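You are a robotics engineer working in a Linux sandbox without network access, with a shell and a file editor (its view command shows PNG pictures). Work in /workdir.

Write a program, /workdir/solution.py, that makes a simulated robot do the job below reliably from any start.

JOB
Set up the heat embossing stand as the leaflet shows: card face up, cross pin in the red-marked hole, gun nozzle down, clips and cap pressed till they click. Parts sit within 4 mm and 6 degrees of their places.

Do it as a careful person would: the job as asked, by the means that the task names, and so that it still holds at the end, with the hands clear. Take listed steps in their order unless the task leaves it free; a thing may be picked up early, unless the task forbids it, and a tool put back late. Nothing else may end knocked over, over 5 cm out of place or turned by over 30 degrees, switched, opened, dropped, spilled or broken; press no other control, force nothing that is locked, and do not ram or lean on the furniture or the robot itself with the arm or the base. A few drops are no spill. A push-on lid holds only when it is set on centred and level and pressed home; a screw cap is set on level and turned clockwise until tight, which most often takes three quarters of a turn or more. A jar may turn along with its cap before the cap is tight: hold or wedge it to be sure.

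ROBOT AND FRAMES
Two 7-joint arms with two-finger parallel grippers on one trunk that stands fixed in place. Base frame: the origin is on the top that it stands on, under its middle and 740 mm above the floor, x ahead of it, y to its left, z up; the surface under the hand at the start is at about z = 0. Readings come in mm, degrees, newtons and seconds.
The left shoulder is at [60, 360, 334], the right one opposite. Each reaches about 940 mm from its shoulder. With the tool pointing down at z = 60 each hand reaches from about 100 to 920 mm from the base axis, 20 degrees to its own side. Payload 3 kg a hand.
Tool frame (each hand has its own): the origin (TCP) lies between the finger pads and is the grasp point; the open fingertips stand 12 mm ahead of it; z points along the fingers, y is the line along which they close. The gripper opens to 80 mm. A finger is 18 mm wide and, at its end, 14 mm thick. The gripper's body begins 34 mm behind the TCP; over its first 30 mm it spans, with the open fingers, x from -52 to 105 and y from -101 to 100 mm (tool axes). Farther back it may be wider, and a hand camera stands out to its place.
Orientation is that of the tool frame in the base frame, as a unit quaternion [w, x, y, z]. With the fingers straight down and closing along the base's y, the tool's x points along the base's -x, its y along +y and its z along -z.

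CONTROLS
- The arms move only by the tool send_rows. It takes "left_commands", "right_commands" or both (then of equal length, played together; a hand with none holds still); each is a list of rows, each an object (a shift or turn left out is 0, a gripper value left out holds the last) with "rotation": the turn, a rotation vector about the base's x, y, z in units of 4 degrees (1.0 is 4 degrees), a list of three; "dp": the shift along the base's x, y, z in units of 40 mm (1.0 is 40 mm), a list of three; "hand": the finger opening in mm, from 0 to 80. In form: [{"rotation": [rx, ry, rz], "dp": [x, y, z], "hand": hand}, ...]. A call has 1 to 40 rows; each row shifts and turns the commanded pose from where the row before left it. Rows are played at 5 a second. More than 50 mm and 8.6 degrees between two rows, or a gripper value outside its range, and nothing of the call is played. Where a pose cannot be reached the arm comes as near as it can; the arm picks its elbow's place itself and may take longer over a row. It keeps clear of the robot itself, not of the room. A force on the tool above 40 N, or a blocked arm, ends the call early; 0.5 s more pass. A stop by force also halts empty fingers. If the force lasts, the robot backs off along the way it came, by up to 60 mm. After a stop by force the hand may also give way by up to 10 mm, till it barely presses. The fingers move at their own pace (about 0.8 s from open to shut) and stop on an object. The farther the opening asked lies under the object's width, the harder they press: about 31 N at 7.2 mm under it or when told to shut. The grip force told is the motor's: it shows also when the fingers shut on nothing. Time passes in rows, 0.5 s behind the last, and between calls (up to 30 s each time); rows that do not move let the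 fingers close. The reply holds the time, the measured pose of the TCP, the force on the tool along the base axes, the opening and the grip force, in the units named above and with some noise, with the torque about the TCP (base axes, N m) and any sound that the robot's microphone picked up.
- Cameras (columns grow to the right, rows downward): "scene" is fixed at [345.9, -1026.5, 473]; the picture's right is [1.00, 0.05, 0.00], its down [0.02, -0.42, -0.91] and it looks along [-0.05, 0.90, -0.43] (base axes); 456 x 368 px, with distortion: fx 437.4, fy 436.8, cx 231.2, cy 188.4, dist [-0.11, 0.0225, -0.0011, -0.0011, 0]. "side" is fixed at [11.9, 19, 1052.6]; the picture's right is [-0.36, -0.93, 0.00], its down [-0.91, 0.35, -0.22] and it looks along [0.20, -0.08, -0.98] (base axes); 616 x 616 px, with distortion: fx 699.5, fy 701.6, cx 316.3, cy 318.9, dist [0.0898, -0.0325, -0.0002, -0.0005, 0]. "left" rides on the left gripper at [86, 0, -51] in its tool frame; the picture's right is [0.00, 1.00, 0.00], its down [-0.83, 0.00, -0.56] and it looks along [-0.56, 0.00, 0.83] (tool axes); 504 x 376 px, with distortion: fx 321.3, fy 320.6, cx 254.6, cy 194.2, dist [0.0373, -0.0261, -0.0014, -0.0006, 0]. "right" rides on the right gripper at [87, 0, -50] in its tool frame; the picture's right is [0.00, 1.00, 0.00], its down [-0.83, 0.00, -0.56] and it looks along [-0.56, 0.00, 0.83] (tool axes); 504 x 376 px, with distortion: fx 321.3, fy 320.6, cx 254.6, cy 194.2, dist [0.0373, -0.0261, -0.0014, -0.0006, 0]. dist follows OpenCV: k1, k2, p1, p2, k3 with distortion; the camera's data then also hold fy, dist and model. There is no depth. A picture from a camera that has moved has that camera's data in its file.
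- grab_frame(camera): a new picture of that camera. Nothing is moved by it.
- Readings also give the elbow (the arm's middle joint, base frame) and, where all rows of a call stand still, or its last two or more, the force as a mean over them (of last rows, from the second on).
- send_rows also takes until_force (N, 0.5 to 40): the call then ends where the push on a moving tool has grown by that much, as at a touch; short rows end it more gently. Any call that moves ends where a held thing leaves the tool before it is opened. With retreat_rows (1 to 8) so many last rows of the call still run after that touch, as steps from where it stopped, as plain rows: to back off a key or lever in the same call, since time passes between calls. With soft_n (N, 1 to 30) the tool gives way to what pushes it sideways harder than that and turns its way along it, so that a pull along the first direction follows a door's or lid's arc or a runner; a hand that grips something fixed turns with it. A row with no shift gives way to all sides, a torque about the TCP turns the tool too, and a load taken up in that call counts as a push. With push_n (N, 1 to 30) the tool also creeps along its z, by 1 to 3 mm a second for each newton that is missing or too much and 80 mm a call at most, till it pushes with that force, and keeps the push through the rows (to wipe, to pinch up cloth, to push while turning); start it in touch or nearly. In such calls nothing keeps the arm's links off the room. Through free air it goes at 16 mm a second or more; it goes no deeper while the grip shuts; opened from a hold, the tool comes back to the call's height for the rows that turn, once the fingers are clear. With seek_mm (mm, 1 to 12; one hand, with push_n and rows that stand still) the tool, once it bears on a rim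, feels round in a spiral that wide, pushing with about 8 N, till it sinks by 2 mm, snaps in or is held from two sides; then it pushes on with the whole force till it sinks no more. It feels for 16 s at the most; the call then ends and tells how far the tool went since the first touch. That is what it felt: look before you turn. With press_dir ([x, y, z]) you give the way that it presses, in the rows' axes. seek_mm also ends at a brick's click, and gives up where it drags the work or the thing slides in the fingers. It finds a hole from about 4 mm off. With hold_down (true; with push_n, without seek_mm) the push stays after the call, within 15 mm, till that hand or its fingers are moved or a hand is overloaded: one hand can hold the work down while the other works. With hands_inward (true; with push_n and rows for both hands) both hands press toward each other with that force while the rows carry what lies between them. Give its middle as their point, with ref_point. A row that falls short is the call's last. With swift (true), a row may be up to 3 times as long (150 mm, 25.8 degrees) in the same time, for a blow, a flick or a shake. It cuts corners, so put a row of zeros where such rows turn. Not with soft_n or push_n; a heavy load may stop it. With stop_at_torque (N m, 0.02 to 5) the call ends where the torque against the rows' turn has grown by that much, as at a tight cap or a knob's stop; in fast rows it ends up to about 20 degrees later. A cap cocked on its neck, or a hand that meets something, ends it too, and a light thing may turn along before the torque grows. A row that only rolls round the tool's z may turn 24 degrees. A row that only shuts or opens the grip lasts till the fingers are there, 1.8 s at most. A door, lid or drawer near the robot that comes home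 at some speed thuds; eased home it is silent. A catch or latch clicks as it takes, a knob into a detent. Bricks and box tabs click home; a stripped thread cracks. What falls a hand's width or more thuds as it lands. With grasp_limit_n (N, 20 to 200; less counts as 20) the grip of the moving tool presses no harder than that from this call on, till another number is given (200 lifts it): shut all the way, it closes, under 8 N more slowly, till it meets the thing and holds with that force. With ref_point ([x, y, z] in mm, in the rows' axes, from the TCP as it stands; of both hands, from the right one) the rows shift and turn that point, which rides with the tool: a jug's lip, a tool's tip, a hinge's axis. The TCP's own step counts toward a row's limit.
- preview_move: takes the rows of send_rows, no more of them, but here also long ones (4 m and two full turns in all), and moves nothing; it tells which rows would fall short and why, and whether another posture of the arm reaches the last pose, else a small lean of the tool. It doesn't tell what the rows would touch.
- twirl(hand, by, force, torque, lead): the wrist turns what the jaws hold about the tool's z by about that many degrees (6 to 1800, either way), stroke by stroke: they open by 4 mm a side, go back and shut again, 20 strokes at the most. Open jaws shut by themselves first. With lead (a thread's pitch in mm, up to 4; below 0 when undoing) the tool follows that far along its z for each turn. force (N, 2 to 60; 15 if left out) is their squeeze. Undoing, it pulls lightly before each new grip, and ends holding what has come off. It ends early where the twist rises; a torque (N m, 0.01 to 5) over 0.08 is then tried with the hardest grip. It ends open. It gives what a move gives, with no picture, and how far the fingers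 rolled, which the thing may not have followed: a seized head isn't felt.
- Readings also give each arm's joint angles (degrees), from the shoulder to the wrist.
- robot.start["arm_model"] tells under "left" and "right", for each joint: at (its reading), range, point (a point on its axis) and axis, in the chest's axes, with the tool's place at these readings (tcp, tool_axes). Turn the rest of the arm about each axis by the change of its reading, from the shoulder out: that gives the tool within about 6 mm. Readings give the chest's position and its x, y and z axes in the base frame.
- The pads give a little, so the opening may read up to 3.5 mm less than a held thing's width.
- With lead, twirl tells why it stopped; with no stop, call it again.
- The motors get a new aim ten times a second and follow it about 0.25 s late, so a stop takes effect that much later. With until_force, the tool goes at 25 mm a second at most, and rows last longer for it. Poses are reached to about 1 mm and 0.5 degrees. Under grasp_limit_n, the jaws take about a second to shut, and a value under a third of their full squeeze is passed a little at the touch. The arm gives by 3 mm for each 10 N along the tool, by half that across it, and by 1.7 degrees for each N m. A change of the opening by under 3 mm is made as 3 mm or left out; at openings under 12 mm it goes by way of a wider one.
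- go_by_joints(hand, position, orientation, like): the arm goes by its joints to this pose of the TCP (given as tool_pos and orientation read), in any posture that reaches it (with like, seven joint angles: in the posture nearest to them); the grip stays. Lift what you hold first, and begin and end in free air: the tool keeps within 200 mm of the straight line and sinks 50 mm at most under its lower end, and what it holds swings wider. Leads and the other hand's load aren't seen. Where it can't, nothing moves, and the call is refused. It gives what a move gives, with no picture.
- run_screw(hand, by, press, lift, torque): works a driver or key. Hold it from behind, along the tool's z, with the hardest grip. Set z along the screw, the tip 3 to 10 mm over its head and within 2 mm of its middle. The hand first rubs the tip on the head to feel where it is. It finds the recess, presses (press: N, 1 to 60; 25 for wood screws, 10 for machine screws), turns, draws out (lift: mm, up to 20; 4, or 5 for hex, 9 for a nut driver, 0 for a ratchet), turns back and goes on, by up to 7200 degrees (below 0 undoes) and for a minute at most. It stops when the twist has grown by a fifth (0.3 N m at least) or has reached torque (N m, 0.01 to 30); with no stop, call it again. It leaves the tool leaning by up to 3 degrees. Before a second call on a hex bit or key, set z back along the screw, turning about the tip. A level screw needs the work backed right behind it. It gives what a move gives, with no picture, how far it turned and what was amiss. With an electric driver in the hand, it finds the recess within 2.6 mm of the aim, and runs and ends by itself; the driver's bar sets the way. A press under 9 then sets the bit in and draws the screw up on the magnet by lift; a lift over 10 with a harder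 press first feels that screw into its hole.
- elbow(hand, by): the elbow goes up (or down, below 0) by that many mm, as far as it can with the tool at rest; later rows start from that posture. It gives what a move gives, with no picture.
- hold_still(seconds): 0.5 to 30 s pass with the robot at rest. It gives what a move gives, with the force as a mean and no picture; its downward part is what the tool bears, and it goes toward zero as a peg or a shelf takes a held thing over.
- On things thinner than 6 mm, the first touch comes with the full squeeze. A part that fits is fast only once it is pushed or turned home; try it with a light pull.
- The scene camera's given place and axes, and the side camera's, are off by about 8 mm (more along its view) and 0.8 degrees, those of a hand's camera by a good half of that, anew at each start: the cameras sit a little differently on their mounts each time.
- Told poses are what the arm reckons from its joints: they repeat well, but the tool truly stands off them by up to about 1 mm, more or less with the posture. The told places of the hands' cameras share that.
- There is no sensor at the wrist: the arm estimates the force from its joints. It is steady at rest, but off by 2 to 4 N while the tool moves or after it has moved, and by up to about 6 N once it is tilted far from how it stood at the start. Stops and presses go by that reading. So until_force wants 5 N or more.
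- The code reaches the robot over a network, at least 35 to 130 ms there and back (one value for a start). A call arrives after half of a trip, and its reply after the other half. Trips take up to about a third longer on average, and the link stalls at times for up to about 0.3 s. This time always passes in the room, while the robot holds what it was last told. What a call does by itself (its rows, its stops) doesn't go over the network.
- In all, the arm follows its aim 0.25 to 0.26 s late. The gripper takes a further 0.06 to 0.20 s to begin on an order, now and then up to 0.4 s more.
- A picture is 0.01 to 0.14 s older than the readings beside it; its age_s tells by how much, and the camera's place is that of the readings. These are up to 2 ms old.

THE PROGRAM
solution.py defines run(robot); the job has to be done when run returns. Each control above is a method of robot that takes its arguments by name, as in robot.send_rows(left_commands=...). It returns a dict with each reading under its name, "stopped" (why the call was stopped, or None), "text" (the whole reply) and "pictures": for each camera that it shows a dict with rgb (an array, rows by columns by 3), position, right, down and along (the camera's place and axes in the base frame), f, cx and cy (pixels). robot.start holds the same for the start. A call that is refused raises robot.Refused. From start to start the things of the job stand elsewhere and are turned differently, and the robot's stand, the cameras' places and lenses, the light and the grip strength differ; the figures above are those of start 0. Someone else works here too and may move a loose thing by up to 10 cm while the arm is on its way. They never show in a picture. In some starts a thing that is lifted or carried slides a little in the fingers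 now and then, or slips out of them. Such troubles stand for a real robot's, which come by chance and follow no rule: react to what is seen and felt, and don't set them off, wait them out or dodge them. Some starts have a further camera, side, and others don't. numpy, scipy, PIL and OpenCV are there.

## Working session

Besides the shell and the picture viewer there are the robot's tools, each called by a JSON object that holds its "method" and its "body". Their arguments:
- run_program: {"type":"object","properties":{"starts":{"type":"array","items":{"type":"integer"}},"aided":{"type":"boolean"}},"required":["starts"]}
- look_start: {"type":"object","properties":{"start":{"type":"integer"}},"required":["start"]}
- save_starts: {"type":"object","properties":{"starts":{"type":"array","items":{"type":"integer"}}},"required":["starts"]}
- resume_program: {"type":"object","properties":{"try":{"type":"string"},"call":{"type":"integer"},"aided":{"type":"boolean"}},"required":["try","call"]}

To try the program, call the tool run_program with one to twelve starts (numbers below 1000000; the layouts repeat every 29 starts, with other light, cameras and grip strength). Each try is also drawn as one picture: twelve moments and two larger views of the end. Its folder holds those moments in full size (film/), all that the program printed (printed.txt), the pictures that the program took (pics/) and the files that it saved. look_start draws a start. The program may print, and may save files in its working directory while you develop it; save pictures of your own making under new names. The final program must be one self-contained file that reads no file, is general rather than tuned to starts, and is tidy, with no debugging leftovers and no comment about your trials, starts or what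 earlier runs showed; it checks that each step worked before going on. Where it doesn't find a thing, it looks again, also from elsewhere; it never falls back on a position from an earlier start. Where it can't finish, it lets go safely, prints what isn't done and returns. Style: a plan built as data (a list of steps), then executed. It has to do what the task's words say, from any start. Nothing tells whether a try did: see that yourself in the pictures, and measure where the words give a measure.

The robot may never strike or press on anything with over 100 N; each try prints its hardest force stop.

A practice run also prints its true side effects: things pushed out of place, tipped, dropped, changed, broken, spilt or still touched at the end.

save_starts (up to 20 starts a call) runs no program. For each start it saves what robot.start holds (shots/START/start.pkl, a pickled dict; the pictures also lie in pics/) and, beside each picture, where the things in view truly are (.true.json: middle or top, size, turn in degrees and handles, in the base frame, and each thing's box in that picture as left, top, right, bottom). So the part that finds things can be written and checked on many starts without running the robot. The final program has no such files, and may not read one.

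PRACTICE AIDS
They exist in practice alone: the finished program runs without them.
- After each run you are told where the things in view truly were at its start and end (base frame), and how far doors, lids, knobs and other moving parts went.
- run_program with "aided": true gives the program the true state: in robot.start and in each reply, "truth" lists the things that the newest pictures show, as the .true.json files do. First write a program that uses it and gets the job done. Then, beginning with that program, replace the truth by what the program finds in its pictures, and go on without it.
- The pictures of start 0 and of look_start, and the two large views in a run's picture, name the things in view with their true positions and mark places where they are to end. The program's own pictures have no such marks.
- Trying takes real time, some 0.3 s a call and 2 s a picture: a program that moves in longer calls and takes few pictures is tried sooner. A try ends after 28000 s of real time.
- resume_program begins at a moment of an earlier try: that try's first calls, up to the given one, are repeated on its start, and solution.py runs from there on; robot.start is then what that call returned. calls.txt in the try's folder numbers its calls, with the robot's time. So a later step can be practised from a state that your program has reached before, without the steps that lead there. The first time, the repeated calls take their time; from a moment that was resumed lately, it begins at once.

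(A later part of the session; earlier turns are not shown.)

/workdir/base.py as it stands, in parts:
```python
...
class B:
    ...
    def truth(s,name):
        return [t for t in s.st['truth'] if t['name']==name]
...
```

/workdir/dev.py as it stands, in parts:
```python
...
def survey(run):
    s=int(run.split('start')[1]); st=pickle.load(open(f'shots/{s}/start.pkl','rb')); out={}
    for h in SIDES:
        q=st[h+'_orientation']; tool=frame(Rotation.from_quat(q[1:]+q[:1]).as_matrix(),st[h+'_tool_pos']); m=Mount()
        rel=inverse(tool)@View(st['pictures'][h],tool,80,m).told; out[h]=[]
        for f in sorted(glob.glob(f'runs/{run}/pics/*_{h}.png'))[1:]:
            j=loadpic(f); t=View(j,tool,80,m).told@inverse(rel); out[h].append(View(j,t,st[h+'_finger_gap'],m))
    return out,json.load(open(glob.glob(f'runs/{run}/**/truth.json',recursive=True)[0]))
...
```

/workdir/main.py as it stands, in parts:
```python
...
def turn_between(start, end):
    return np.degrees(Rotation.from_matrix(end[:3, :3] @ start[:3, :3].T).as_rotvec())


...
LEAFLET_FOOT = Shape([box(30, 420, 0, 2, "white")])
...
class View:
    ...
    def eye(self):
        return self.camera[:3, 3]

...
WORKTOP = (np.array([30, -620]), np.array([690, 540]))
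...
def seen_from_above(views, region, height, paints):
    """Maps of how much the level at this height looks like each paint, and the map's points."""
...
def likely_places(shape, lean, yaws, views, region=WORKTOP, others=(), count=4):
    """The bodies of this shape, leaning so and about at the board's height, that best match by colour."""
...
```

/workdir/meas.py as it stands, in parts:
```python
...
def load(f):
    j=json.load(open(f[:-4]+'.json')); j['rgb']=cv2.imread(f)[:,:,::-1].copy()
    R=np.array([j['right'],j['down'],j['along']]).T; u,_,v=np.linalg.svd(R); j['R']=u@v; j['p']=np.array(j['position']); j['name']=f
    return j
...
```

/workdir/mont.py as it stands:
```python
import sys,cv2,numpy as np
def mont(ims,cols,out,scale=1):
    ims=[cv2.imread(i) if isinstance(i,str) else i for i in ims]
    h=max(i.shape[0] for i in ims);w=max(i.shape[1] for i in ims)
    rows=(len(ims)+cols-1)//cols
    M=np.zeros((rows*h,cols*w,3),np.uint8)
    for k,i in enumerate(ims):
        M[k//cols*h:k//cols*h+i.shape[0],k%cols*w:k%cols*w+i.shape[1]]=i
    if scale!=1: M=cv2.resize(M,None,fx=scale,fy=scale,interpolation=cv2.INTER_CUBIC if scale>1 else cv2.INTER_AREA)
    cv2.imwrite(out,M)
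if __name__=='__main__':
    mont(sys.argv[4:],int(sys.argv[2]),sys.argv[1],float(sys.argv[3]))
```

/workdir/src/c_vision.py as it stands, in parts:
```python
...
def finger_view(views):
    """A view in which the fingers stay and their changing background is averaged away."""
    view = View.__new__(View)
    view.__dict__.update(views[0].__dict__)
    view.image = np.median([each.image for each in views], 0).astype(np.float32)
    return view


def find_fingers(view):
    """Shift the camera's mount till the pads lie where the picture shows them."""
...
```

```bash
cd /workdir; cat dev.py; cat t1.py; cat base.py; cat solution.py
```

```text
import sys,glob,json,pickle,os,time,types
import numpy as np, cv2
from mont import mont
def source(): return ''.join(open(f).read() for f in sorted(glob.glob('/workdir/src/*.py')))
open('/workdir/main.py','w').write(source())
from main import *
import main
CAMT=frame(np.array([[0,1,0],[-0.826,0,-0.564],[-0.564,0,0.826]]).T,[86.5,0,-50.5])
def loadpic(f):
    j=json.load(open(f[:-4]+'.json')); j['rgb']=cv2.imread(f)[:,:,::-1].copy(); return j
def survey(run):
    s=int(run.split('start')[1]); st=pickle.load(open(f'shots/{s}/start.pkl','rb')); out={}
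    for h in SIDES:
        q=st[h+'_orientation']; tool=frame(Rotation.from_quat(q[1:]+q[:1]).as_matrix(),st[h+'_tool_pos']); m=Mount()
        rel=inverse(tool)@View(st['pictures'][h],tool,80,m).told; out[h]=[]
        for f in sorted(glob.glob(f'runs/{run}/pics/*_{h}.png'))[1:]:
            j=loadpic(f); t=View(j,tool,80,m).told@inverse(rel); out[h].append(View(j,t,st[h+'_finger_gap'],m))
    return out,json.load(open(glob.glob(f'runs/{run}/**/truth.json',recursive=True)[0]))
def draw(view,bodies,others=(),size=450,extra=None,pad=15):
    P=[view.edges(b,others)[0] for b in bodies]+([extra] if extra is not None else []); P=np.vstack(P)
    if len(P)<3: return None
    uv=view.project(P)[0]; H,W=view.image.shape[:2]
    lo=np.maximum(uv.min(0)-pad,0).astype(int); hi=np.minimum(uv.max(0)+pad,[W,H]).astype(int); S=size/max(hi-lo)
    im=(255*(view.image[lo[1]:hi[1],lo[0]:hi[0],::-1]/255.)**.7).astype(np.uint8); im=cv2.resize(im,None,fx=S,fy=S,interpolation=cv2.INTER_CUBIC)
    for q in uv: cv2.circle(im,tuple(((q-lo+.5)*S*4-2).astype(int)),4,(0,255,0),-1,cv2.LINE_AA,2)
    return im
np.set_printoptions(precision=2,suppress=True,linewidth=200)
def calibrated(run):
    V,T=survey(run); b=[x for x in T if x['name']=='stand base'][0]['centre']
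    for h in V: find_fingers(finger_view(V[h]))
    allv=V['left']+V['right']; return V,allv,T,calibrate(Body(BASE,shift([b[0],b[1],9])),allv)
def dims(make,par,cases,reach=(3,2,2),spread=(3,3,3,.01,.01,3)):
    "make(par)->Shape; cases: list of (pose,views,others). fits par"
    from scipy.optimize import least_squares
    par=dict(par); keys=list(par); cases=[list(c) for c in cases]
    for pix in reach:
        sh=make(par); A=[];B=[]; res=[]
        alt=[make({**par,k:par[k]+1e-3}) for k in keys]
        for a in alt: a.step=sh.step
        H=np.eye(len(keys))*1e-2; gsum=np.zeros(len(keys))
        for c in cases:
            body=fit(Body(sh,c[0]),c[1],spread,c[2],pix); c[0]=body.pose; rows=[];O=[];W=[]
            for v in c[1]:
                e=carry(inverse(body.pose),v.eye); P0,T0,out=sh.contour(e); P=carry(body.pose,P0); ok=v.sees(P,body,c[2])
                if ok.sum()<2: continue
                alts=[a.contour(e)[0] for a in alt]
                if any(len(x)!=len(P0) for x in alts): continue
                uv,n,g=v.trace(P[ok],T0[ok]@body.pose[:3,:3].T); o,cl=v.search(uv,n,pix)
                J=np.array([dot((x-P0)[ok]@body.pose[:3,:3].T,g)/1e-3 for x in alts]).T
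                rows.append(np.c_[J,levers(P[ok],g,body.middle)]);O.append(o);W.append(cl/(1+(o/.5)**2))
            if not rows: continue
            R=np.vstack(rows);O=np.concatenate(O);W=np.concatenate(W); n=len(keys); res.append(O[W>.1])
            M=R.T*W@R+np.diag([0]*n+list(4/np.array(spread)**2)); g=R.T*W@O; K=M[:n,n:]@np.linalg.inv(M[n:,n:])
            H+=M[:n,:n]-K@M[n:,:n]; gsum+=g[:n]-K@g[n:]
        st=np.linalg.solve(H,gsum)*1.3; par={k:par[k]+d for k,d in zip(keys,st)}
    sd=np.sqrt(np.diag(np.linalg.inv(H)))*.5
    print('med %.2f'%np.median(abs(np.concatenate(res))),' '.join(f'{k}={par[k]:.2f}±{s:.2f}' for k,s in zip(keys,sd)))
    return par,cases
from dev import *
def run(name,show):
    V,T=survey(name); A=V['left']+V['right']; t0=time.time()
    for h in V: find_fingers(finger_view(V[h]))
    board=likely_places(BOARD,0,np.arange(-10,11,2.),A,count=1)[0]; board.pose[2,3]=0
    base,sc=search(BASE,[0],A,[board],[]); base=calibrate(base,A)
    board=fit(board,A,(8,8,.01,.01,.01,2),[base]); F=[board,base]; O=[base]
    lf=likely_places(LEAFLET_FOOT,0,np.arange(-10,11,2.),A,count=1)[0]
    tl=[x for x in T if 'leaflet' in x['name']][0]
    line=f"{name} lf{(lf.middle-tl['centre'])[:2].round()} {turn_between(np.eye(4),lf.pose)[2]-tl['yaw']-90:.0f} bd{(board.middle-base.middle)[:2].round()}"
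    for k,sh,le in (('base',None,0),('gun',GUN,[90]),('holder',HOLDER,[0]),('card',CARD,[0]),('tile',TILE,[0]),('square',COLUMN,[0,90]),('pin',PIN,[90]),('clip',CLIP,[0]),('clip',CLIP,[0]),*[(p,POTS[p],[0,88]) for p in POWDERS],('cap',CAP,[0])):
        if sh: b,sc=search(sh,le,A,F,O); O.append(b)
        else: b=base
        t=min([x for x in T if k in x['name'] and 'yaw' in x and 'reel' not in x['name']],key=lambda x:distance(b.middle,x['centre']))
        e=b.middle-t['centre']; da=angle(b.pose[:3,2],Z)-t['tilt']; bad=np.abs(e).max()>2.2 or abs(da)>3.5
        line+=f" {k[:4]}{sc*100:.0f}"+(f"!{e.round()}{da:.0f}/{t['tilt']}" if bad else '')
        if bad:
            vs=sorted([v for v in A if v.sees(b.middle[None])[0]],key=lambda v:distance(v.eye,b.middle)); show+=[x for x in [draw(v,[b],size=300) for v in vs[:1]] if x is not None]
    print(line,f'{time.time()-t0:.0f}s',flush=True)
show=[]
for s in sys.argv[2:]: run(f'009_start{s}' if '_' not in s else s,show)
if show: mont(show[:24],6,f'v/{sys.argv[1]}.png')
import numpy as np, cv2, json, pickle
from scipy.spatial.transform import Rotation as Rot
def qR(q): return Rot.from_quat([q[1],q[2],q[3],q[0]]).as_matrix()
def Rq(R):
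    q=Rot.from_matrix(R).as_quat(); return [float(q[3]),float(q[0]),float(q[1]),float(q[2])]
def rot(ax,deg):
    ax={'x':[1,0,0],'y':[0,1,0],'z':[0,0,1]}[ax] if isinstance(ax,str) else ax
    ax=np.array(ax,float); return Rot.from_rotvec(ax/np.linalg.norm(ax)*np.radians(deg)).as_matrix()
DOWN=np.diag([-1.,1,-1])
CAMP=np.array([86.5,0,-50.5]); CAMA=np.array([-0.564,0,0.826])
class B:
    def __init__(s,robot):
        s.r=robot; s.st=dict(robot.start)
    def upd(s,r):
        s.st.update(r); return r
    def pose(s,h): return np.array(s.st[h+'_tool_pos'],float),qR(s.st[h+'_orientation'])
    def rows(s,p0,R0,p,R,step=40,ang=7,hand=None):
        rv=np.degrees(Rot.from_matrix(R@R0.T).as_rotvec()); d=np.array(p,float)-p0
        n=int(max(1,np.ceil(np.linalg.norm(d)/step),np.ceil(np.linalg.norm(rv)/ang)))
        row={'dp':list(d/n/40),'rotation':list(rv/n/4)}
        if hand is not None: row['hand']=hand
        return [dict(row) for _ in range(n)]
    def send(s,h,rows,**kw):
        for i in range(0,len(rows),40):
            r=s.upd(s.r.send_rows(**{h+'_commands':rows[i:i+40]},**kw))
            if r['stopped']: print('STOP',h,r['stopped'][:70]); break
        return r
    def move(s,h,p,R=None,step=40,ang=7,hand=None,**kw):
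        p0,R0=s.pose(h)
        if R is None: R=R0
        r=s.send(h,s.rows(p0,R0,p,R,step,ang,hand),**kw)
        p1,R1=s.pose(h)
        e=np.linalg.norm(p1-p); a=np.degrees(Rot.from_matrix(R@R1.T).magnitude())
        if e>2 or a>1.5: print('  off',h,np.round(p),np.round(p1-p,1),round(a,1))
        return r
    def fine(s,h,p,R=None,tol=0.25,**kw):
        if R is None: R=s.pose(h)[1]
        s.move(h,p,R,**kw); log=[]
        for i in range(4):
            p1,R1=s.pose(h); e=p1-p; a=np.degrees(Rot.from_matrix(R@R1.T).magnitude()); log.append((np.round(e,1).tolist(),round(float(a),2)))
            if np.linalg.norm(e)<tol and a<0.2 or i==3: break
            s.send(h,s.rows(p1,R1,p,R)+[{}]*2)
        print('   fine',log)
    def look(s,h,target,R,dist):
        p=np.array(target,float)-R@(CAMA*dist+CAMP)
        s.move(h,p,R); return s.shot(h)
    def shot(s,h):
        return s.upd(s.r.grab_frame(camera=h))['pictures'][h]
    def grip(s,h,w,n=1,**kw):
        return s.send(h,[{'hand':w}]*n,**kw)
    def truth(s,name):
        return [t for t in s.st['truth'] if t['name']==name]
    def say(s,h,tag=''):
        t=s.st; extra=[l for l in t['text'].split('\n') if not l.startswith(('left_','right_','t:','chest',h+' joints'))]
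        print(tag,'t',t['t'],t[h+'_tool_pos'],'F',t[h+'_contact_force'],'M',t[h+'_wrist_torque'],'gap',t[h+'_finger_gap'],t[h+'_finger_force'],extra)
    def tr(s,*names):
        s.upd(s.r.grab_frame(camera='scene'))
        for t in s.st['truth']:
            if any(n in t['name'] for n in names): print('   T',t['name'],t['centre'],t['yaw'],t['tilt'],t['foot_top_z'])
def Z(yaw,tilt=0): return rot('z',yaw)@rot('y',tilt)@DOWN
import numpy as np, cv2, json, pickle
from scipy.spatial.transform import Rotation as Rot
def qR(q): return Rot.from_quat([q[1],q[2],q[3],q[0]]).as_matrix()
def Rq(R):
    q=Rot.from_matrix(R).as_quat(); return [float(q[3]),float(q[0]),float(q[1]),float(q[2])]
def rot(ax,deg):
    ax={'x':[1,0,0],'y':[0,1,0],'z':[0,0,1]}[ax] if isinstance(ax,str) else ax
    ax=np.array(ax,float); return Rot.from_rotvec(ax/np.linalg.norm(ax)*np.radians(deg)).as_matrix()
DOWN=np.diag([-1.,1,-1])
CAMP=np.array([86.5,0,-50.5]); CAMA=np.array([-0.564,0,0.826])
class B:
    def __init__(s,robot):
        s.r=robot; s.st=dict(robot.start)
    def upd(s,r):
        s.st.update(r); return r
    def pose(s,h): return np.array(s.st[h+'_tool_pos'],float),qR(s.st[h+'_orientation'])
    def rows(s,p0,R0,p,R,step=40,ang=7,hand=None):
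        rv=np.degrees(Rot.from_matrix(R@R0.T).as_rotvec()); d=np.array(p,float)-p0
        n=int(max(1,np.ceil(np.linalg.norm(d)/step),np.ceil(np.linalg.norm(rv)/ang)))
        row={'dp':list(d/n/40),'rotation':list(rv/n/4)}
        if hand is not None: row['hand']=hand
        return [dict(row) for _ in range(n)]
    def send(s,h,rows,**kw):
        for i in range(0,len(rows),40):
            r=s.upd(s.r.send_rows(**{h+'_commands':rows[i:i+40]},**kw))
            if r['stopped']: print('STOP',h,r['stopped'][:70]); break
        return r
    def move(s,h,p,R=None,step=40,ang=7,hand=None,**kw):
        p0,R0=s.pose(h)
        if R is None: R=R0
        r=s.send(h,s.rows(p0,R0,p,R,step,ang,hand),**kw)
        p1,R1=s.pose(h)
        e=np.linalg.norm(p1-p); a=np.degrees(Rot.from_matrix(R@R1.T).magnitude())
        if e>2 or a>1.5: print('  off',h,np.round(p),np.round(p1-p,1),round(a,1))
        return r
    def fine(s,h,p,R=None,tol=0.25,**kw):
        if R is None: R=s.pose(h)[1]
        s.move(h,p,R,**kw); log=[]
        for i in range(4):
            p1,R1=s.pose(h); e=p1-p; a=np.degrees(Rot.from_matrix(R@R1.T).magnitude()); log.append((np.round(e,1).tolist(),round(float(a),2)))
            if np.linalg.norm(e)<tol and a<0.2 or i==3: break
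            s.send(h,s.rows(p1,R1,p,R)+[{}]*2)
        print('   fine',log)
    def look(s,h,target,R,dist):
        p=np.array(target,float)-R@(CAMA*dist+CAMP)
        s.move(h,p,R); return s.shot(h)
    def shot(s,h):
        return s.upd(s.r.grab_frame(camera=h))['pictures'][h]
    def grip(s,h,w,n=1,**kw):
        return s.send(h,[{'hand':w}]*n,**kw)
    def truth(s,name):
        return [t for t in s.st['truth'] if t['name']==name]
    def say(s,h,tag=''):
        t=s.st; extra=[l for l in t['text'].split('\n') if not l.startswith(('left_','right_','t:','chest',h+' joints'))]
        print(tag,'t',t['t'],t[h+'_tool_pos'],'F',t[h+'_contact_force'],'M',t[h+'_wrist_torque'],'gap',t[h+'_finger_gap'],t[h+'_finger_force'],extra)
    def tr(s,*names):
        s.upd(s.r.grab_frame(camera='scene'))
        for t in s.st['truth']:
            if any(n in t['name'] for n in names): print('   T',t['name'],t['centre'],t['yaw'],t['tilt'],t['foot_top_z'])
def Z(yaw,tilt=0): return rot('z',yaw)@rot('y',tilt)@DOWN
def run(robot):
    b=B(robot); T={}
    def note(r):
        for t in r.get('truth',[]): T[(t['name'],tuple(np.round(np.array(t['centre'])/10)))]=t
    note(robot.start)
    def cam(h,c,R):
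        b.move(h,np.array(c,float)-R@CAMP,R,step=48,ang=8); note(b.upd(robot.grab_frame(camera=h)))
    PARK={'left':[350,520,330],'right':[350,-520,330]}
    b.move('right',PARK['right'],Z(0),step=48)
    base=np.array([t for t in T.values() if t['name']=='stand base'][0]['centre'],float)
    for h,pts in (('left',[(400,290,20),(400,60,20),(240,100,34),(260,300,34)]),('right',[(400,-400,20),(400,-170,20),(240,-70,34),(260,-270,34)])):
        for x,y,t in pts: cam(h,[x,y,400],Z(0,t))
        s=1 if h=='left' else -1
        for R in (Z(-50*s,10),Z(50*s,20)):
            cam(h,base-R@CAMA*330,R)
        b.move(h,PARK[h],Z(0),step=48,ang=8)
    json.dump(list(T.values()),open('truth.json','w'))
```

View /workdir/start0/pics/000_scene.png

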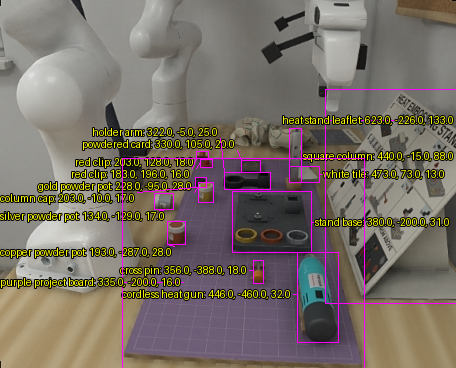

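View /workdir/start0/pics/000_side.png

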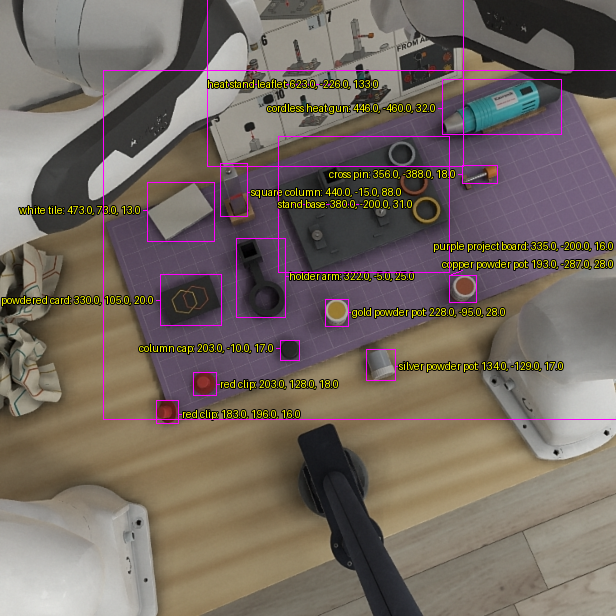

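```bash
cd /workdir; ls runs/009_start0 runs/009_start0/pics | head -60; python3 mont.py v/s.png 4 0.8 $(ls runs/009_start0/pics/*_left.png runs/009_start0/pics/*_right.png | sort | tail -n +3); python3 -c "
import json,glob
T=json.load(open(glob.glob('runs/009_start0/**/truth.json',recursive=True)[0]))
for t in T: print({k:v for k,v in t.items() if k not in ('box',)})
"
```

```text
runs/009_start0:
calls.txt
film
film.png
pics
printed.txt
solution.py
truth.json

runs/009_start0/pics:
000_left.json
000_left.png
000_right.json
000_right.png
000_scene.json
000_scene.png
000_side.json
000_side.png
003_left.json
003_left.png
006_left.json
006_left.png
008_left.json
008_left.png
010_left.json
010_left.png
013_left.json
013_left.png
015_left.json
015_left.png
019_right.json
019_right.png
021_right.json
021_right.png
024_right.json
024_right.png
026_right.json
026_right.png
028_right.json
028_right.png
031_right.json
031_right.png
{'name': 'gold powder pot', 'centre': [228.0, -95.0, 28.0], 'size': [34.0, 34.0, 38.0], 'yaw': -109.0, 'tilt': 0, 'foot_top_z': [9.0, 47.0]}
{'name': 'copper powder pot', 'centre': [193.0, -287.0, 28.0], 'size': [34.0, 34.0, 38.0], 'yaw': -112.0, 'tilt': 0, 'foot_top_z': [9.0, 47.0]}
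{'name': 'silver powder pot', 'centre': [134.0, -129.0, 17.0], 'size': [34.0, 34.0, 38.0], 'yaw': -92.0, 'tilt': 88, 'foot_top_z': [-4.0, 37.0]}
{'name': 'white tile', 'centre': [473.0, 73.0, 13.0], 'size': [88.0, 56.0, 8.0], 'yaw': 103.0, 'tilt': 0, 'foot_top_z': [9.0, 17.0]}
{'name': 'powdered card', 'centre': [330.0, 105.0, 20.0], 'size': [80.0, 54.0, 3.0], 'yaw': -90.0, 'tilt': 0, 'foot_top_z': [18.0, 21.0]}
{'name': 'square column', 'centre': [440.0, -15.0, 88.0], 'size': [20.0, 20.0, 158.0], 'yaw': -90.0, 'tilt': 0, 'foot_top_z': [9.0, 167.0]}
{'name': 'cross pin', 'centre': [356.0, -388.0, 18.0], 'size': [18.0, 18.0, 56.0], 'yaw': 152.0, 'tilt': 91, 'foot_top_z': [8.0, 28.0]}
{'name': 'holder arm', 'centre': [322.0, -5.0, 25.0], 'size': [54.0, 118.0, 32.0], 'yaw': -90.0, 'tilt': 0, 'foot_top_z': [9.0, 41.0]}
{'name': 'cordless heat gun', 'centre': [446.0, -460.0, 32.0], 'size': [46.0, 46.0, 190.0], 'yaw': -180.0, 'tilt': 90, 'foot_top_z': [9.0, 56.0]}
{'name': 'red clip', 'centre': [203.0, 128.0, 18.0], 'size': [34.0, 34.0, 18.0], 'yaw': 111.0, 'tilt': 0, 'foot_top_z': [9.0, 27.0]}
{'name': 'red clip', 'centre': [183.0, 196.0, 16.0], 'size': [34.0, 34.0, 18.0], 'yaw': 162.0, 'tilt': 32, 'foot_top_z': [-3.0, 35.0]}
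{'name': 'column cap', 'centre': [203.0, -10.0, 17.0], 'size': [28.0, 28.0, 16.0], 'yaw': 178.0, 'tilt': 0, 'foot_top_z': [9.0, 25.0]}
{'name': 'heat stand leaflet', 'centre': [623.0, -226.0, 133.0], 'size': [420.0, 193.0, 265.0], 'yaw': -89.0, 'tilt': 0, 'foot_top_z': [0.0, 265.0]}
{'name': 'stand base', 'centre': [380.0, -200.0, 31.0], 'size': [230.0, 150.0, 44.0], 'yaw': -90.0, 'tilt': 0, 'foot_top_z': [9.0, 53.0]}
{'name': 'purple project board', 'centre': [335.0, -200.0, 16.0], 'size': [780.0, 330.0, 31.0], 'yaw': -90.0, 'tilt': 0, 'foot_top_z': [0.0, 31.0]}
{'name': 'napkin', 'centre': [381.0, 361.0, 27.0], 'corners': [[256.0, 341.0, 8.0], [472.0, 266.0, 8.0], [531.0, 347.0, 15.0], [279.0, 467.0, 45.0]], 'top_z': 71.0, 'own_corners': [[279.0, 467.0, 45.0], [317.0, 330.0, 0.0], [472.0, 266.0, 8.0], [531.0, 347.0, 15.0]], 'lies_open': 0.23}
{'name': 'patterned paper pad', 'centre': [615.0, 440.0, 5.0], 'size': [152.0, 152.0, 9.0], 'yaw': -83.0, 'tilt': 0, 'foot_top_z': [0.0, 9.0]}
```

View /workdir/v/s.png

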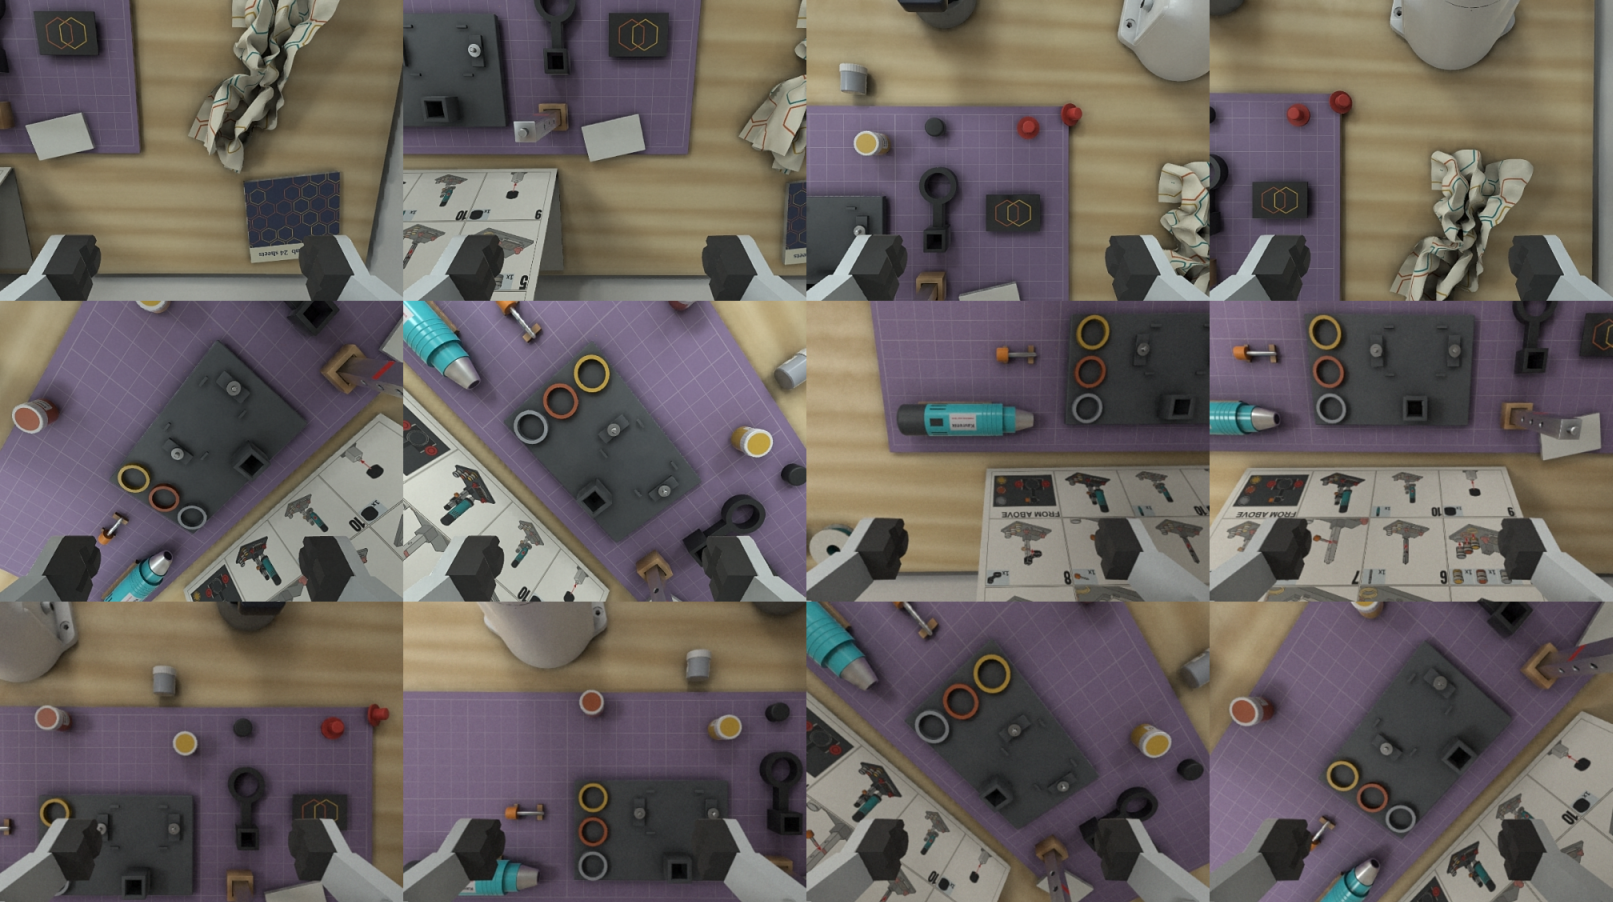

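```bash
cd /workdir; ls -t v | head -50; ls runs/002_start1/pics | head -40; cat runs/008_start1/printed.txt | head -60; cat s3.py | tail -60
```

```text
s.png
b.png
a.png
c.pkl
par2.pkl
par.pkl
p8.png
p7.png
p6.png
p5.png
p4.png
p3.png
p2.png
p1.png
p0.png
l2.png
l1.png
l0.png
c.png
000_left.json
000_left.png
000_right.json
000_right.png
000_scene.json
000_scene.png
000_side.json
000_side.png
   fine [([-0.4, 0.2, -0.4], 0.26), ([0.9, -0.7, -0.3], 0.38), ([-0.1, 0.1, 0.8], 0.53), ([-0.1, -0.2, -0.4], 0.5)]
  off right [ 235. -192.  159.] [ 38.5 -44.9  31.6] 4.3
  off right [ 235. -192.   74.] [ 37.2 -39.3 107.5] 4.3
   fine [([37.2, -39.3, 107.5], 4.28), ([35.8, -35.0, 99.3], 3.71), ([35.0, -32.6, 94.5], 3.8), ([33.6, -27.5, 84.7], 3.38)]
  off right [ 235. -192.   44.] [ 32.2 -24.7 106. ] 0.6
   fine [([32.2, -24.7, 106.0], 0.57), ([30.3, -21.5, 96.7], 0.72), ([28.7, -18.2, 86.4], 0.72), ([26.5, -14.8, 75.4], 0.72)]
grip pot t 103.9 [261.7, -206.7, 119.5] F [1.3, -2.1, 0.1] M [0.05, 0.08, 0.03] gap 0.0 26.9 []
  off right [ 235. -192.  129.] [ 22.6 -11.7  -8. ] 0.0
  off right [ 430. -186.  123.] [-128.9  -13.2   -1. ] 12.8
   fine [([-0.1, -1.0, 0.0], 0.28), ([-0.7, 0.7, -0.3], 0.43), ([0.2, 0.5, -0.2], 0.43), ([-0.2, -0.5, 0.6], 0.41)]
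   T gold powder pot [225.0, -139.0, 28.0] -62.0 0 [9.0, 47.0]
   T copper powder pot [235.0, -192.0, 28.0] -88.0 0 [9.0, 47.0]
   T silver powder pot [164.0, -110.0, 19.0] 80.0 0 [0.0, 38.0]
touch t 116.9 [430.5, -186.1, 54.6] F [-1.6, -1.2, 3.0] M [0.03, -0.15, 0.04] gap 0.0 26.4 []
   T gold powder pot [225.0, -139.0, 28.0] -62.0 0 [9.0, 47.0]
   T copper powder pot [235.0, -192.0, 28.0] -88.0 0 [9.0, 47.0]
   T silver powder pot [164.0, -110.0, 19.0] 80.0 0 [0.0, 38.0]
   fine [([-0.8, -1.0, 0.0], 0.0), ([0.5, 0.6, 0.0], 0.0), ([0.1, -0.1, -0.2], 0.0)]
   T gold powder pot [225.0, -139.0, 28.0] -62.0 0 [9.0, 47.0]
   T copper powder pot [235.0, -192.0, 28.0] -88.0 0 [9.0, 47.0]
   T silver powder pot [164.0, -110.0, 19.0] 80.0 0 [0.0, 38.0]
   fine [([0.0, 0.2, 0.3], 0.15), ([-0.1, 0.3, 0.2], 0.32), ([0.4, 0.0, 0.2], 0.2), ([0.4, 0.0, 0.2], 0.2)]
STOP right stopped in row 4 (right hand): the force on the tool passed its limit 
  off right [ 225. -139.   44.] [ 0.9  0.  13.4] 2.6
STOP right stopped in row 2 (right hand): the force on the tool passed its limit 
STOP right stopped in row 2 (right hand): the force on the tool passed its limit 
STOP right stopped in row 2 (right hand): the force on the tool passed its limit 
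   fine [([0.9, 0.0, 13.4], 2.56), ([1.3, -0.2, 14.1], 2.54), ([1.7, 0.0, 13.7], 2.17), ([1.3, 0.0, 13.6], 2.23)]
grip pot t 136.0 [225.8, -138.9, 57.9] F [-1.5, -2.0, -1.0] M [0.22, -0.26, -0.2] gap 32.4 37.3 ['stops so far: 4, the hardest at 52 N']
   fine [([-0.1, 0.3, 0.3], 0.38), ([0.1, 0.1, 0.2], 0.11)]
   T gold powder pot [379.0, -186.0, 44.0] -81.0 1 [25.0, 64.0]
   T copper powder pot [235.0, -193.0, 28.0] -87.0 0 [9.0, 47.0]
   T silver powder pot [164.0, -110.0, 19.0] 80.0 0 [0.0, 38.0]
STOP right stopped in row 5 (right hand): the force on the tool changed by as muc
  off right [ 380. -186.   55.] [ 0.4  0.2 16.1] 0.1
touch t 143.1 [380.4, -185.8, 71.1] F [0.6, -1.3, 2.7] M [0.14, -0.03, -0.15] gap 32.4 36.6 ['stops so far: 4, the hardest at 52 N', "stopped in row 5 (right hand): the force on the tool changed by as much as was asked; the commanded pose now lies on the row's line, as far along as the tool got"]
   T gold powder pot [379.0, -186.0, 42.0] -81.0 1 [23.0, 62.0]
   T copper powder pot [235.0, -193.0, 28.0] -87.0 0 [9.0, 47.0]
   T silver powder pot [164.0, -110.0, 19.0] 80.0 0 [0.0, 38.0]
   fine [([-0.9, 0.2, 0.2], 0.16), ([0.4, -0.3, 0.1], 0.0), ([-0.3, 0.0, -0.1], 0.0), ([0.6, 0.0, 0.0], 0.0)]
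   T gold powder pot [379.0, -186.0, 42.0] -81.0 0 [23.0, 61.0]
   T copper powder pot [235.0, -193.0, 28.0] -87.0 0 [9.0, 47.0]
   T silver powder pot [164.0, -110.0, 19.0] 80.0 0 [0.0, 38.0]
   fine [([0.4, -0.4, -0.3], 0.32), ([-0.5, 0.0, -0.2], 0.32), ([0.8, 0.3, -0.3], 0.23), ([-0.6, 0.1, 0.8], 0.23)]
   fine [([-0.1, 0.4, -0.8], 0.0), ([0.3, -0.9, 0.3], 0.0), ([-0.1, 0.3, 0.0], 0.0), ([-0.1, 0.4, 0.0], 0.0)]
grip col t 164.8 [489.9, 85.3, 147.0] F [1.0, 2.3, -0.9] M [-0.22, 0.17, -0.01] gap 19.9 36.4 ['stops so far: 4, the hardest at 52 N']
up t 166.5 [489.5, 84.8, 209.0] F [2.1, 0.7, -2.6] M [-0.12, 0.29, -0.04] gap 19.9 36.6 ['stops so far: 4, the hardest at 52 N']
   fine [([0.0, -0.7, 0.3], 0.34), ([0.6, 0.3, -0.4], 0.34), ([-0.5, -0.2, 0.1], 0.36), ([0.3, 0.5, 0.0], 0.49)]
   T square column [478.0, -65.0, 142.0] -90.0 0 [63.0, 221.0]
STOP left stopped in row 30 (left hand): the force on the tool changed by as muc
  off left [478. -65. 153.] [ 0.1 -0.4  8. ] 0.1
touch t 178.9 [478.1, -65.4, 161.0] F [2.2, -0.6, 0.0] M [0.28, 0.41, 0.33] gap 19.9 36.5 ['stops so far: 4, the hardest at 52 N', "stopped in row 30 (left hand): the force on the tool changed by as much as was asked; the commanded pose now lies on the row's line, as far along as the tool got"]
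   T square column [478.0, -65.0, 102.0] -90.0 0 [23.0, 181.0]
   fine [([0.1, 0.5, 0.4], 0.16), ([0.3, -0.4, 0.1], 0.0), ([0.3, -0.4, 0.1], 0.0), ([-0.3, 1.1, -1.1], 0.0)]
   T square column [478.0, -65.0, 102.0] -90.0 0 [23.0, 181.0]
   T stand base [430.0, -100.0, 31.0] -90.0 0 [9.0, 53.0]
[-80.0, -35.8, 72.8, 156.9, 74.6, 80.7, 29.5] t 192.0 [406.8, -310.8, 175.5] F [-2.2, -3.3, 1.3] M [-0.05, -0.21, -0.15] gap 44.4 0.0 ['stops so far: 4, the hardest at 52 N']
   fine [([0.5, 0.5, 0.4], 0.27), ([-0.1, 0.4, -0.2], 0.18), ([-0.6, -0.8, 0.0], 0.33), ([-0.3, 0.3, 0.1], 0.26)]
  off right [ 406. -310.   26.] [ 2.3 -1.6  6.4] 4.0
STOP right stopped in row 2 (right hand): the force on the tool passed its limit 
from shape import *
import pickle
par=pickle.load(open('v/par2.pkl','rb'))
I=np.eye(3)
vs=[(pic('005',n),'l') for n in (85,88,92,94)]
def sc(p):
    R=Rot.from_euler('xyz',[p['ax'],p['ay'],p['az']],degrees=True).as_matrix()
    return [([box(0,0,22,150,20,20,show='ts'),tube(0,0,150,158,p['sd2'],show='ts',n=12)],R,np.array([p['X'],p['Y'],9]))]+[([box(0,0,0,p['wh'],p['wo'],p['wo'],hole=p['wi'])],I,np.array([p['WX'],p['WY'],9]))]
new=dict(ax=0,ay=0,az=0,X=441,Y=-16,sd2=8,wh=22,wo=36,wi=22,WX=441,WY=-16)
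par.update(new); par,ims=fit(par,list(new),sc,vs,Rs=(8,5,3,2))
c=np.array([par['l%d'%i] for i in range(6)])
_,R,p=sc(par)[0]
out=[]
for n,face in ((85,'x'),(88,'x'),(92,'y'),(94,'y')):
    j=pic('005',n); S=7
    z,u=np.meshgrid(np.arange(165,0,-1/S),np.arange(-20,20,1/S),indexing='ij')
    P=np.c_[np.full(z.size,-10),-u.ravel(),z.ravel()] if face=='x' else np.c_[-u.ravel(),np.full(z.size,10),z.ravel()]
    uv=proj(j,c,P@R.T+p).astype(np.float32).reshape(*z.shape,2)
    im=cv2.remap(j['rgb'],uv[...,0],uv[...,1],cv2.INTER_CUBIC)[:,:,::-1].copy()
    for k in range(0,165,5): cv2.putText(im,str(k),(0,int((165-k)*S)+4),0,.4,(0,255,255)); cv2.line(im,(30,int((165-k)*S)),(75,int((165-k)*S)),(0,255,255))
    out.append(im)
mont(out,4,'v/a.png')
```

```bash
cd /workdir; python3 -c "
import cv2
for n in ('l0','l1','l2'): print(cv2.imread(f'v/{n}.png').shape)
"; python3 mont.py v/s.png 3 0.5 v/l0.png v/l1.png v/l2.png; python3 -c "
import cv2; print(cv2.imread('v/s.png').shape)"
```

```text
(1716, 1824, 3)
(1716, 1824, 3)
(1716, 1824, 3)
(858, 2736, 3)
```

View /workdir/v/s.png

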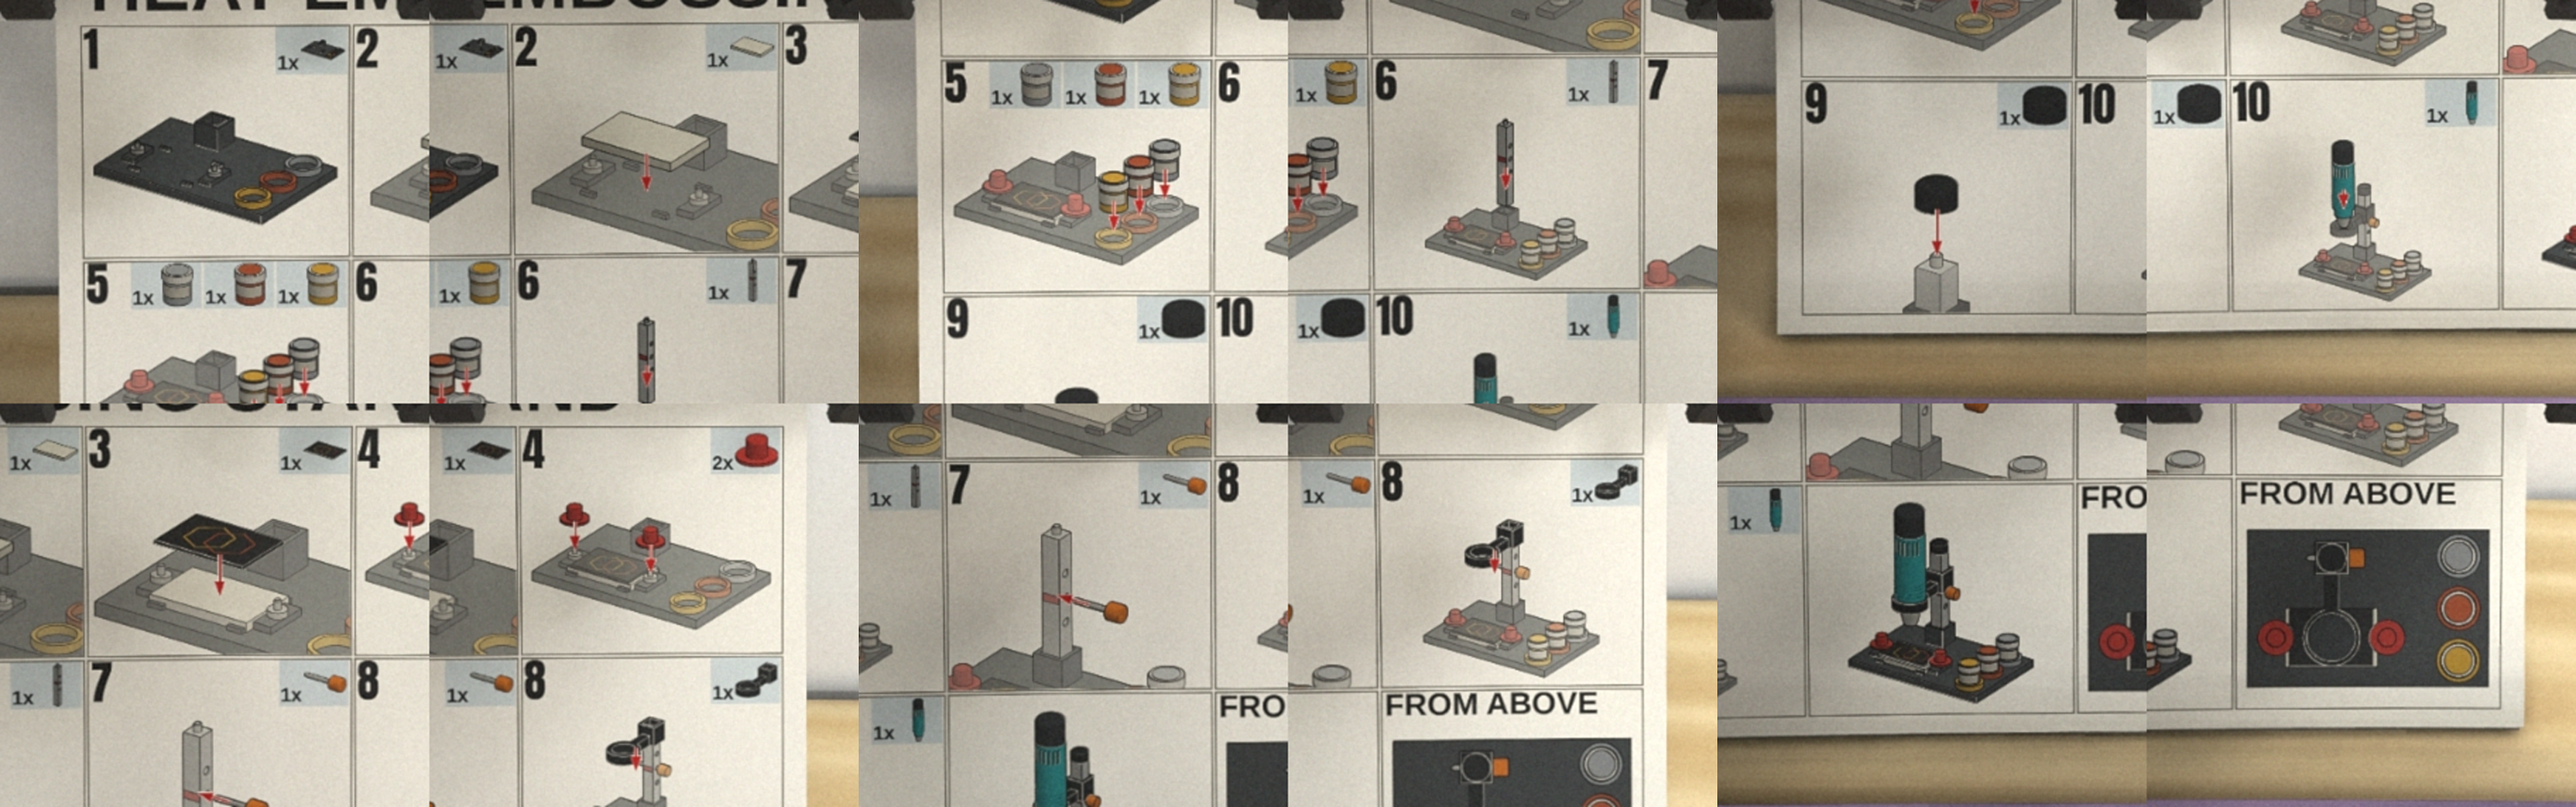

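```bash
cd /workdir; cat > t3.py <<'E'
from dev import *
show=[]
for s in range(12):
    V,T=survey(f'009_start{s}'); A=V['left']+V['right']
    for h in V: find_fingers(finger_view(V[h]))
    lf=likely_places(LEAFLET_FOOT,0,np.arange(-10,11,2.),A,count=1)[0]
    tl=[x for x in T if 'leaflet' in x['name']][0]; b=[x for x in T if x['name']=='stand base'][0]['centre']
    print(s,b[:2],tl['centre'],tl['yaw'],tl['size'],lf.middle,turn_between(np.eye(4),lf.pose)[2])
    m,p=seen_from_above(A,WORKTOP,6,['white']); show.append(cv2.cvtColor(np.uint8(m['white'][::-1,::-1]*255),cv2.COLOR_GRAY2BGR))
mont(show,4,'v/a.png')
E
OMP_NUM_THREADS=1 python3 t3.py
```

```text
0 [380.0, -200.0] [623.0, -226.0, 133.0] -89.0 [420.0, 193.0, 265.0] [ 672. -239.    7.] 0.0
1 [430.0, -100.0] [676.0, -145.0, 133.0] -89.0 [420.0, 193.0, 265.0] [ 672. -143.    7.] 0.0
2 [430.0, -100.0] [685.0, -142.0, 133.0] -90.0 [420.0, 193.0, 265.0] [ 672. -140.    7.] 0.0
3 [430.0, -100.0] [682.0, -119.0, 133.0] -91.0 [420.0, 193.0, 265.0] [ 672. -119.    7.] 0.0
4 [430.0, -50.0] [674.0, -55.0, 133.0] -90.0 [420.0, 193.0, 265.0] [672. -56.   7.] 0.0
5 [380.0, -50.0] [621.0, -129.0, 133.0] -92.0 [420.0, 193.0, 265.0] [ 669. -125.    7.] 0.0
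6 [430.0, -100.0] [676.0, -143.0, 133.0] -92.0 [420.0, 193.0, 265.0] [ 669. -143.    7.] 0.0
7 [430.0, -150.0] [674.0, -102.0, 133.0] -87.0 [420.0, 193.0, 265.0] [ 672. -101.    7.] 0.0
8 [430.0, -100.0] [668.0, -86.0, 133.0] -89.0 [420.0, 193.0, 265.0] [669. -86.   7.] 0.0
9 [430.0, -200.0] [676.0, -253.0, 133.0] -89.0 [420.0, 193.0, 265.0] [ 672. -269.    7.] 0.0
10 [430.0, -100.0] [672.0, -71.0, 133.0] -92.0 [420.0, 193.0, 265.0] [672. -74.   7.] 0.0
11 [430.0, -100.0] [675.0, -66.0, 133.0] -89.0 [420.0, 193.0, 265.0] [672. -71.   7.] 0.0
```

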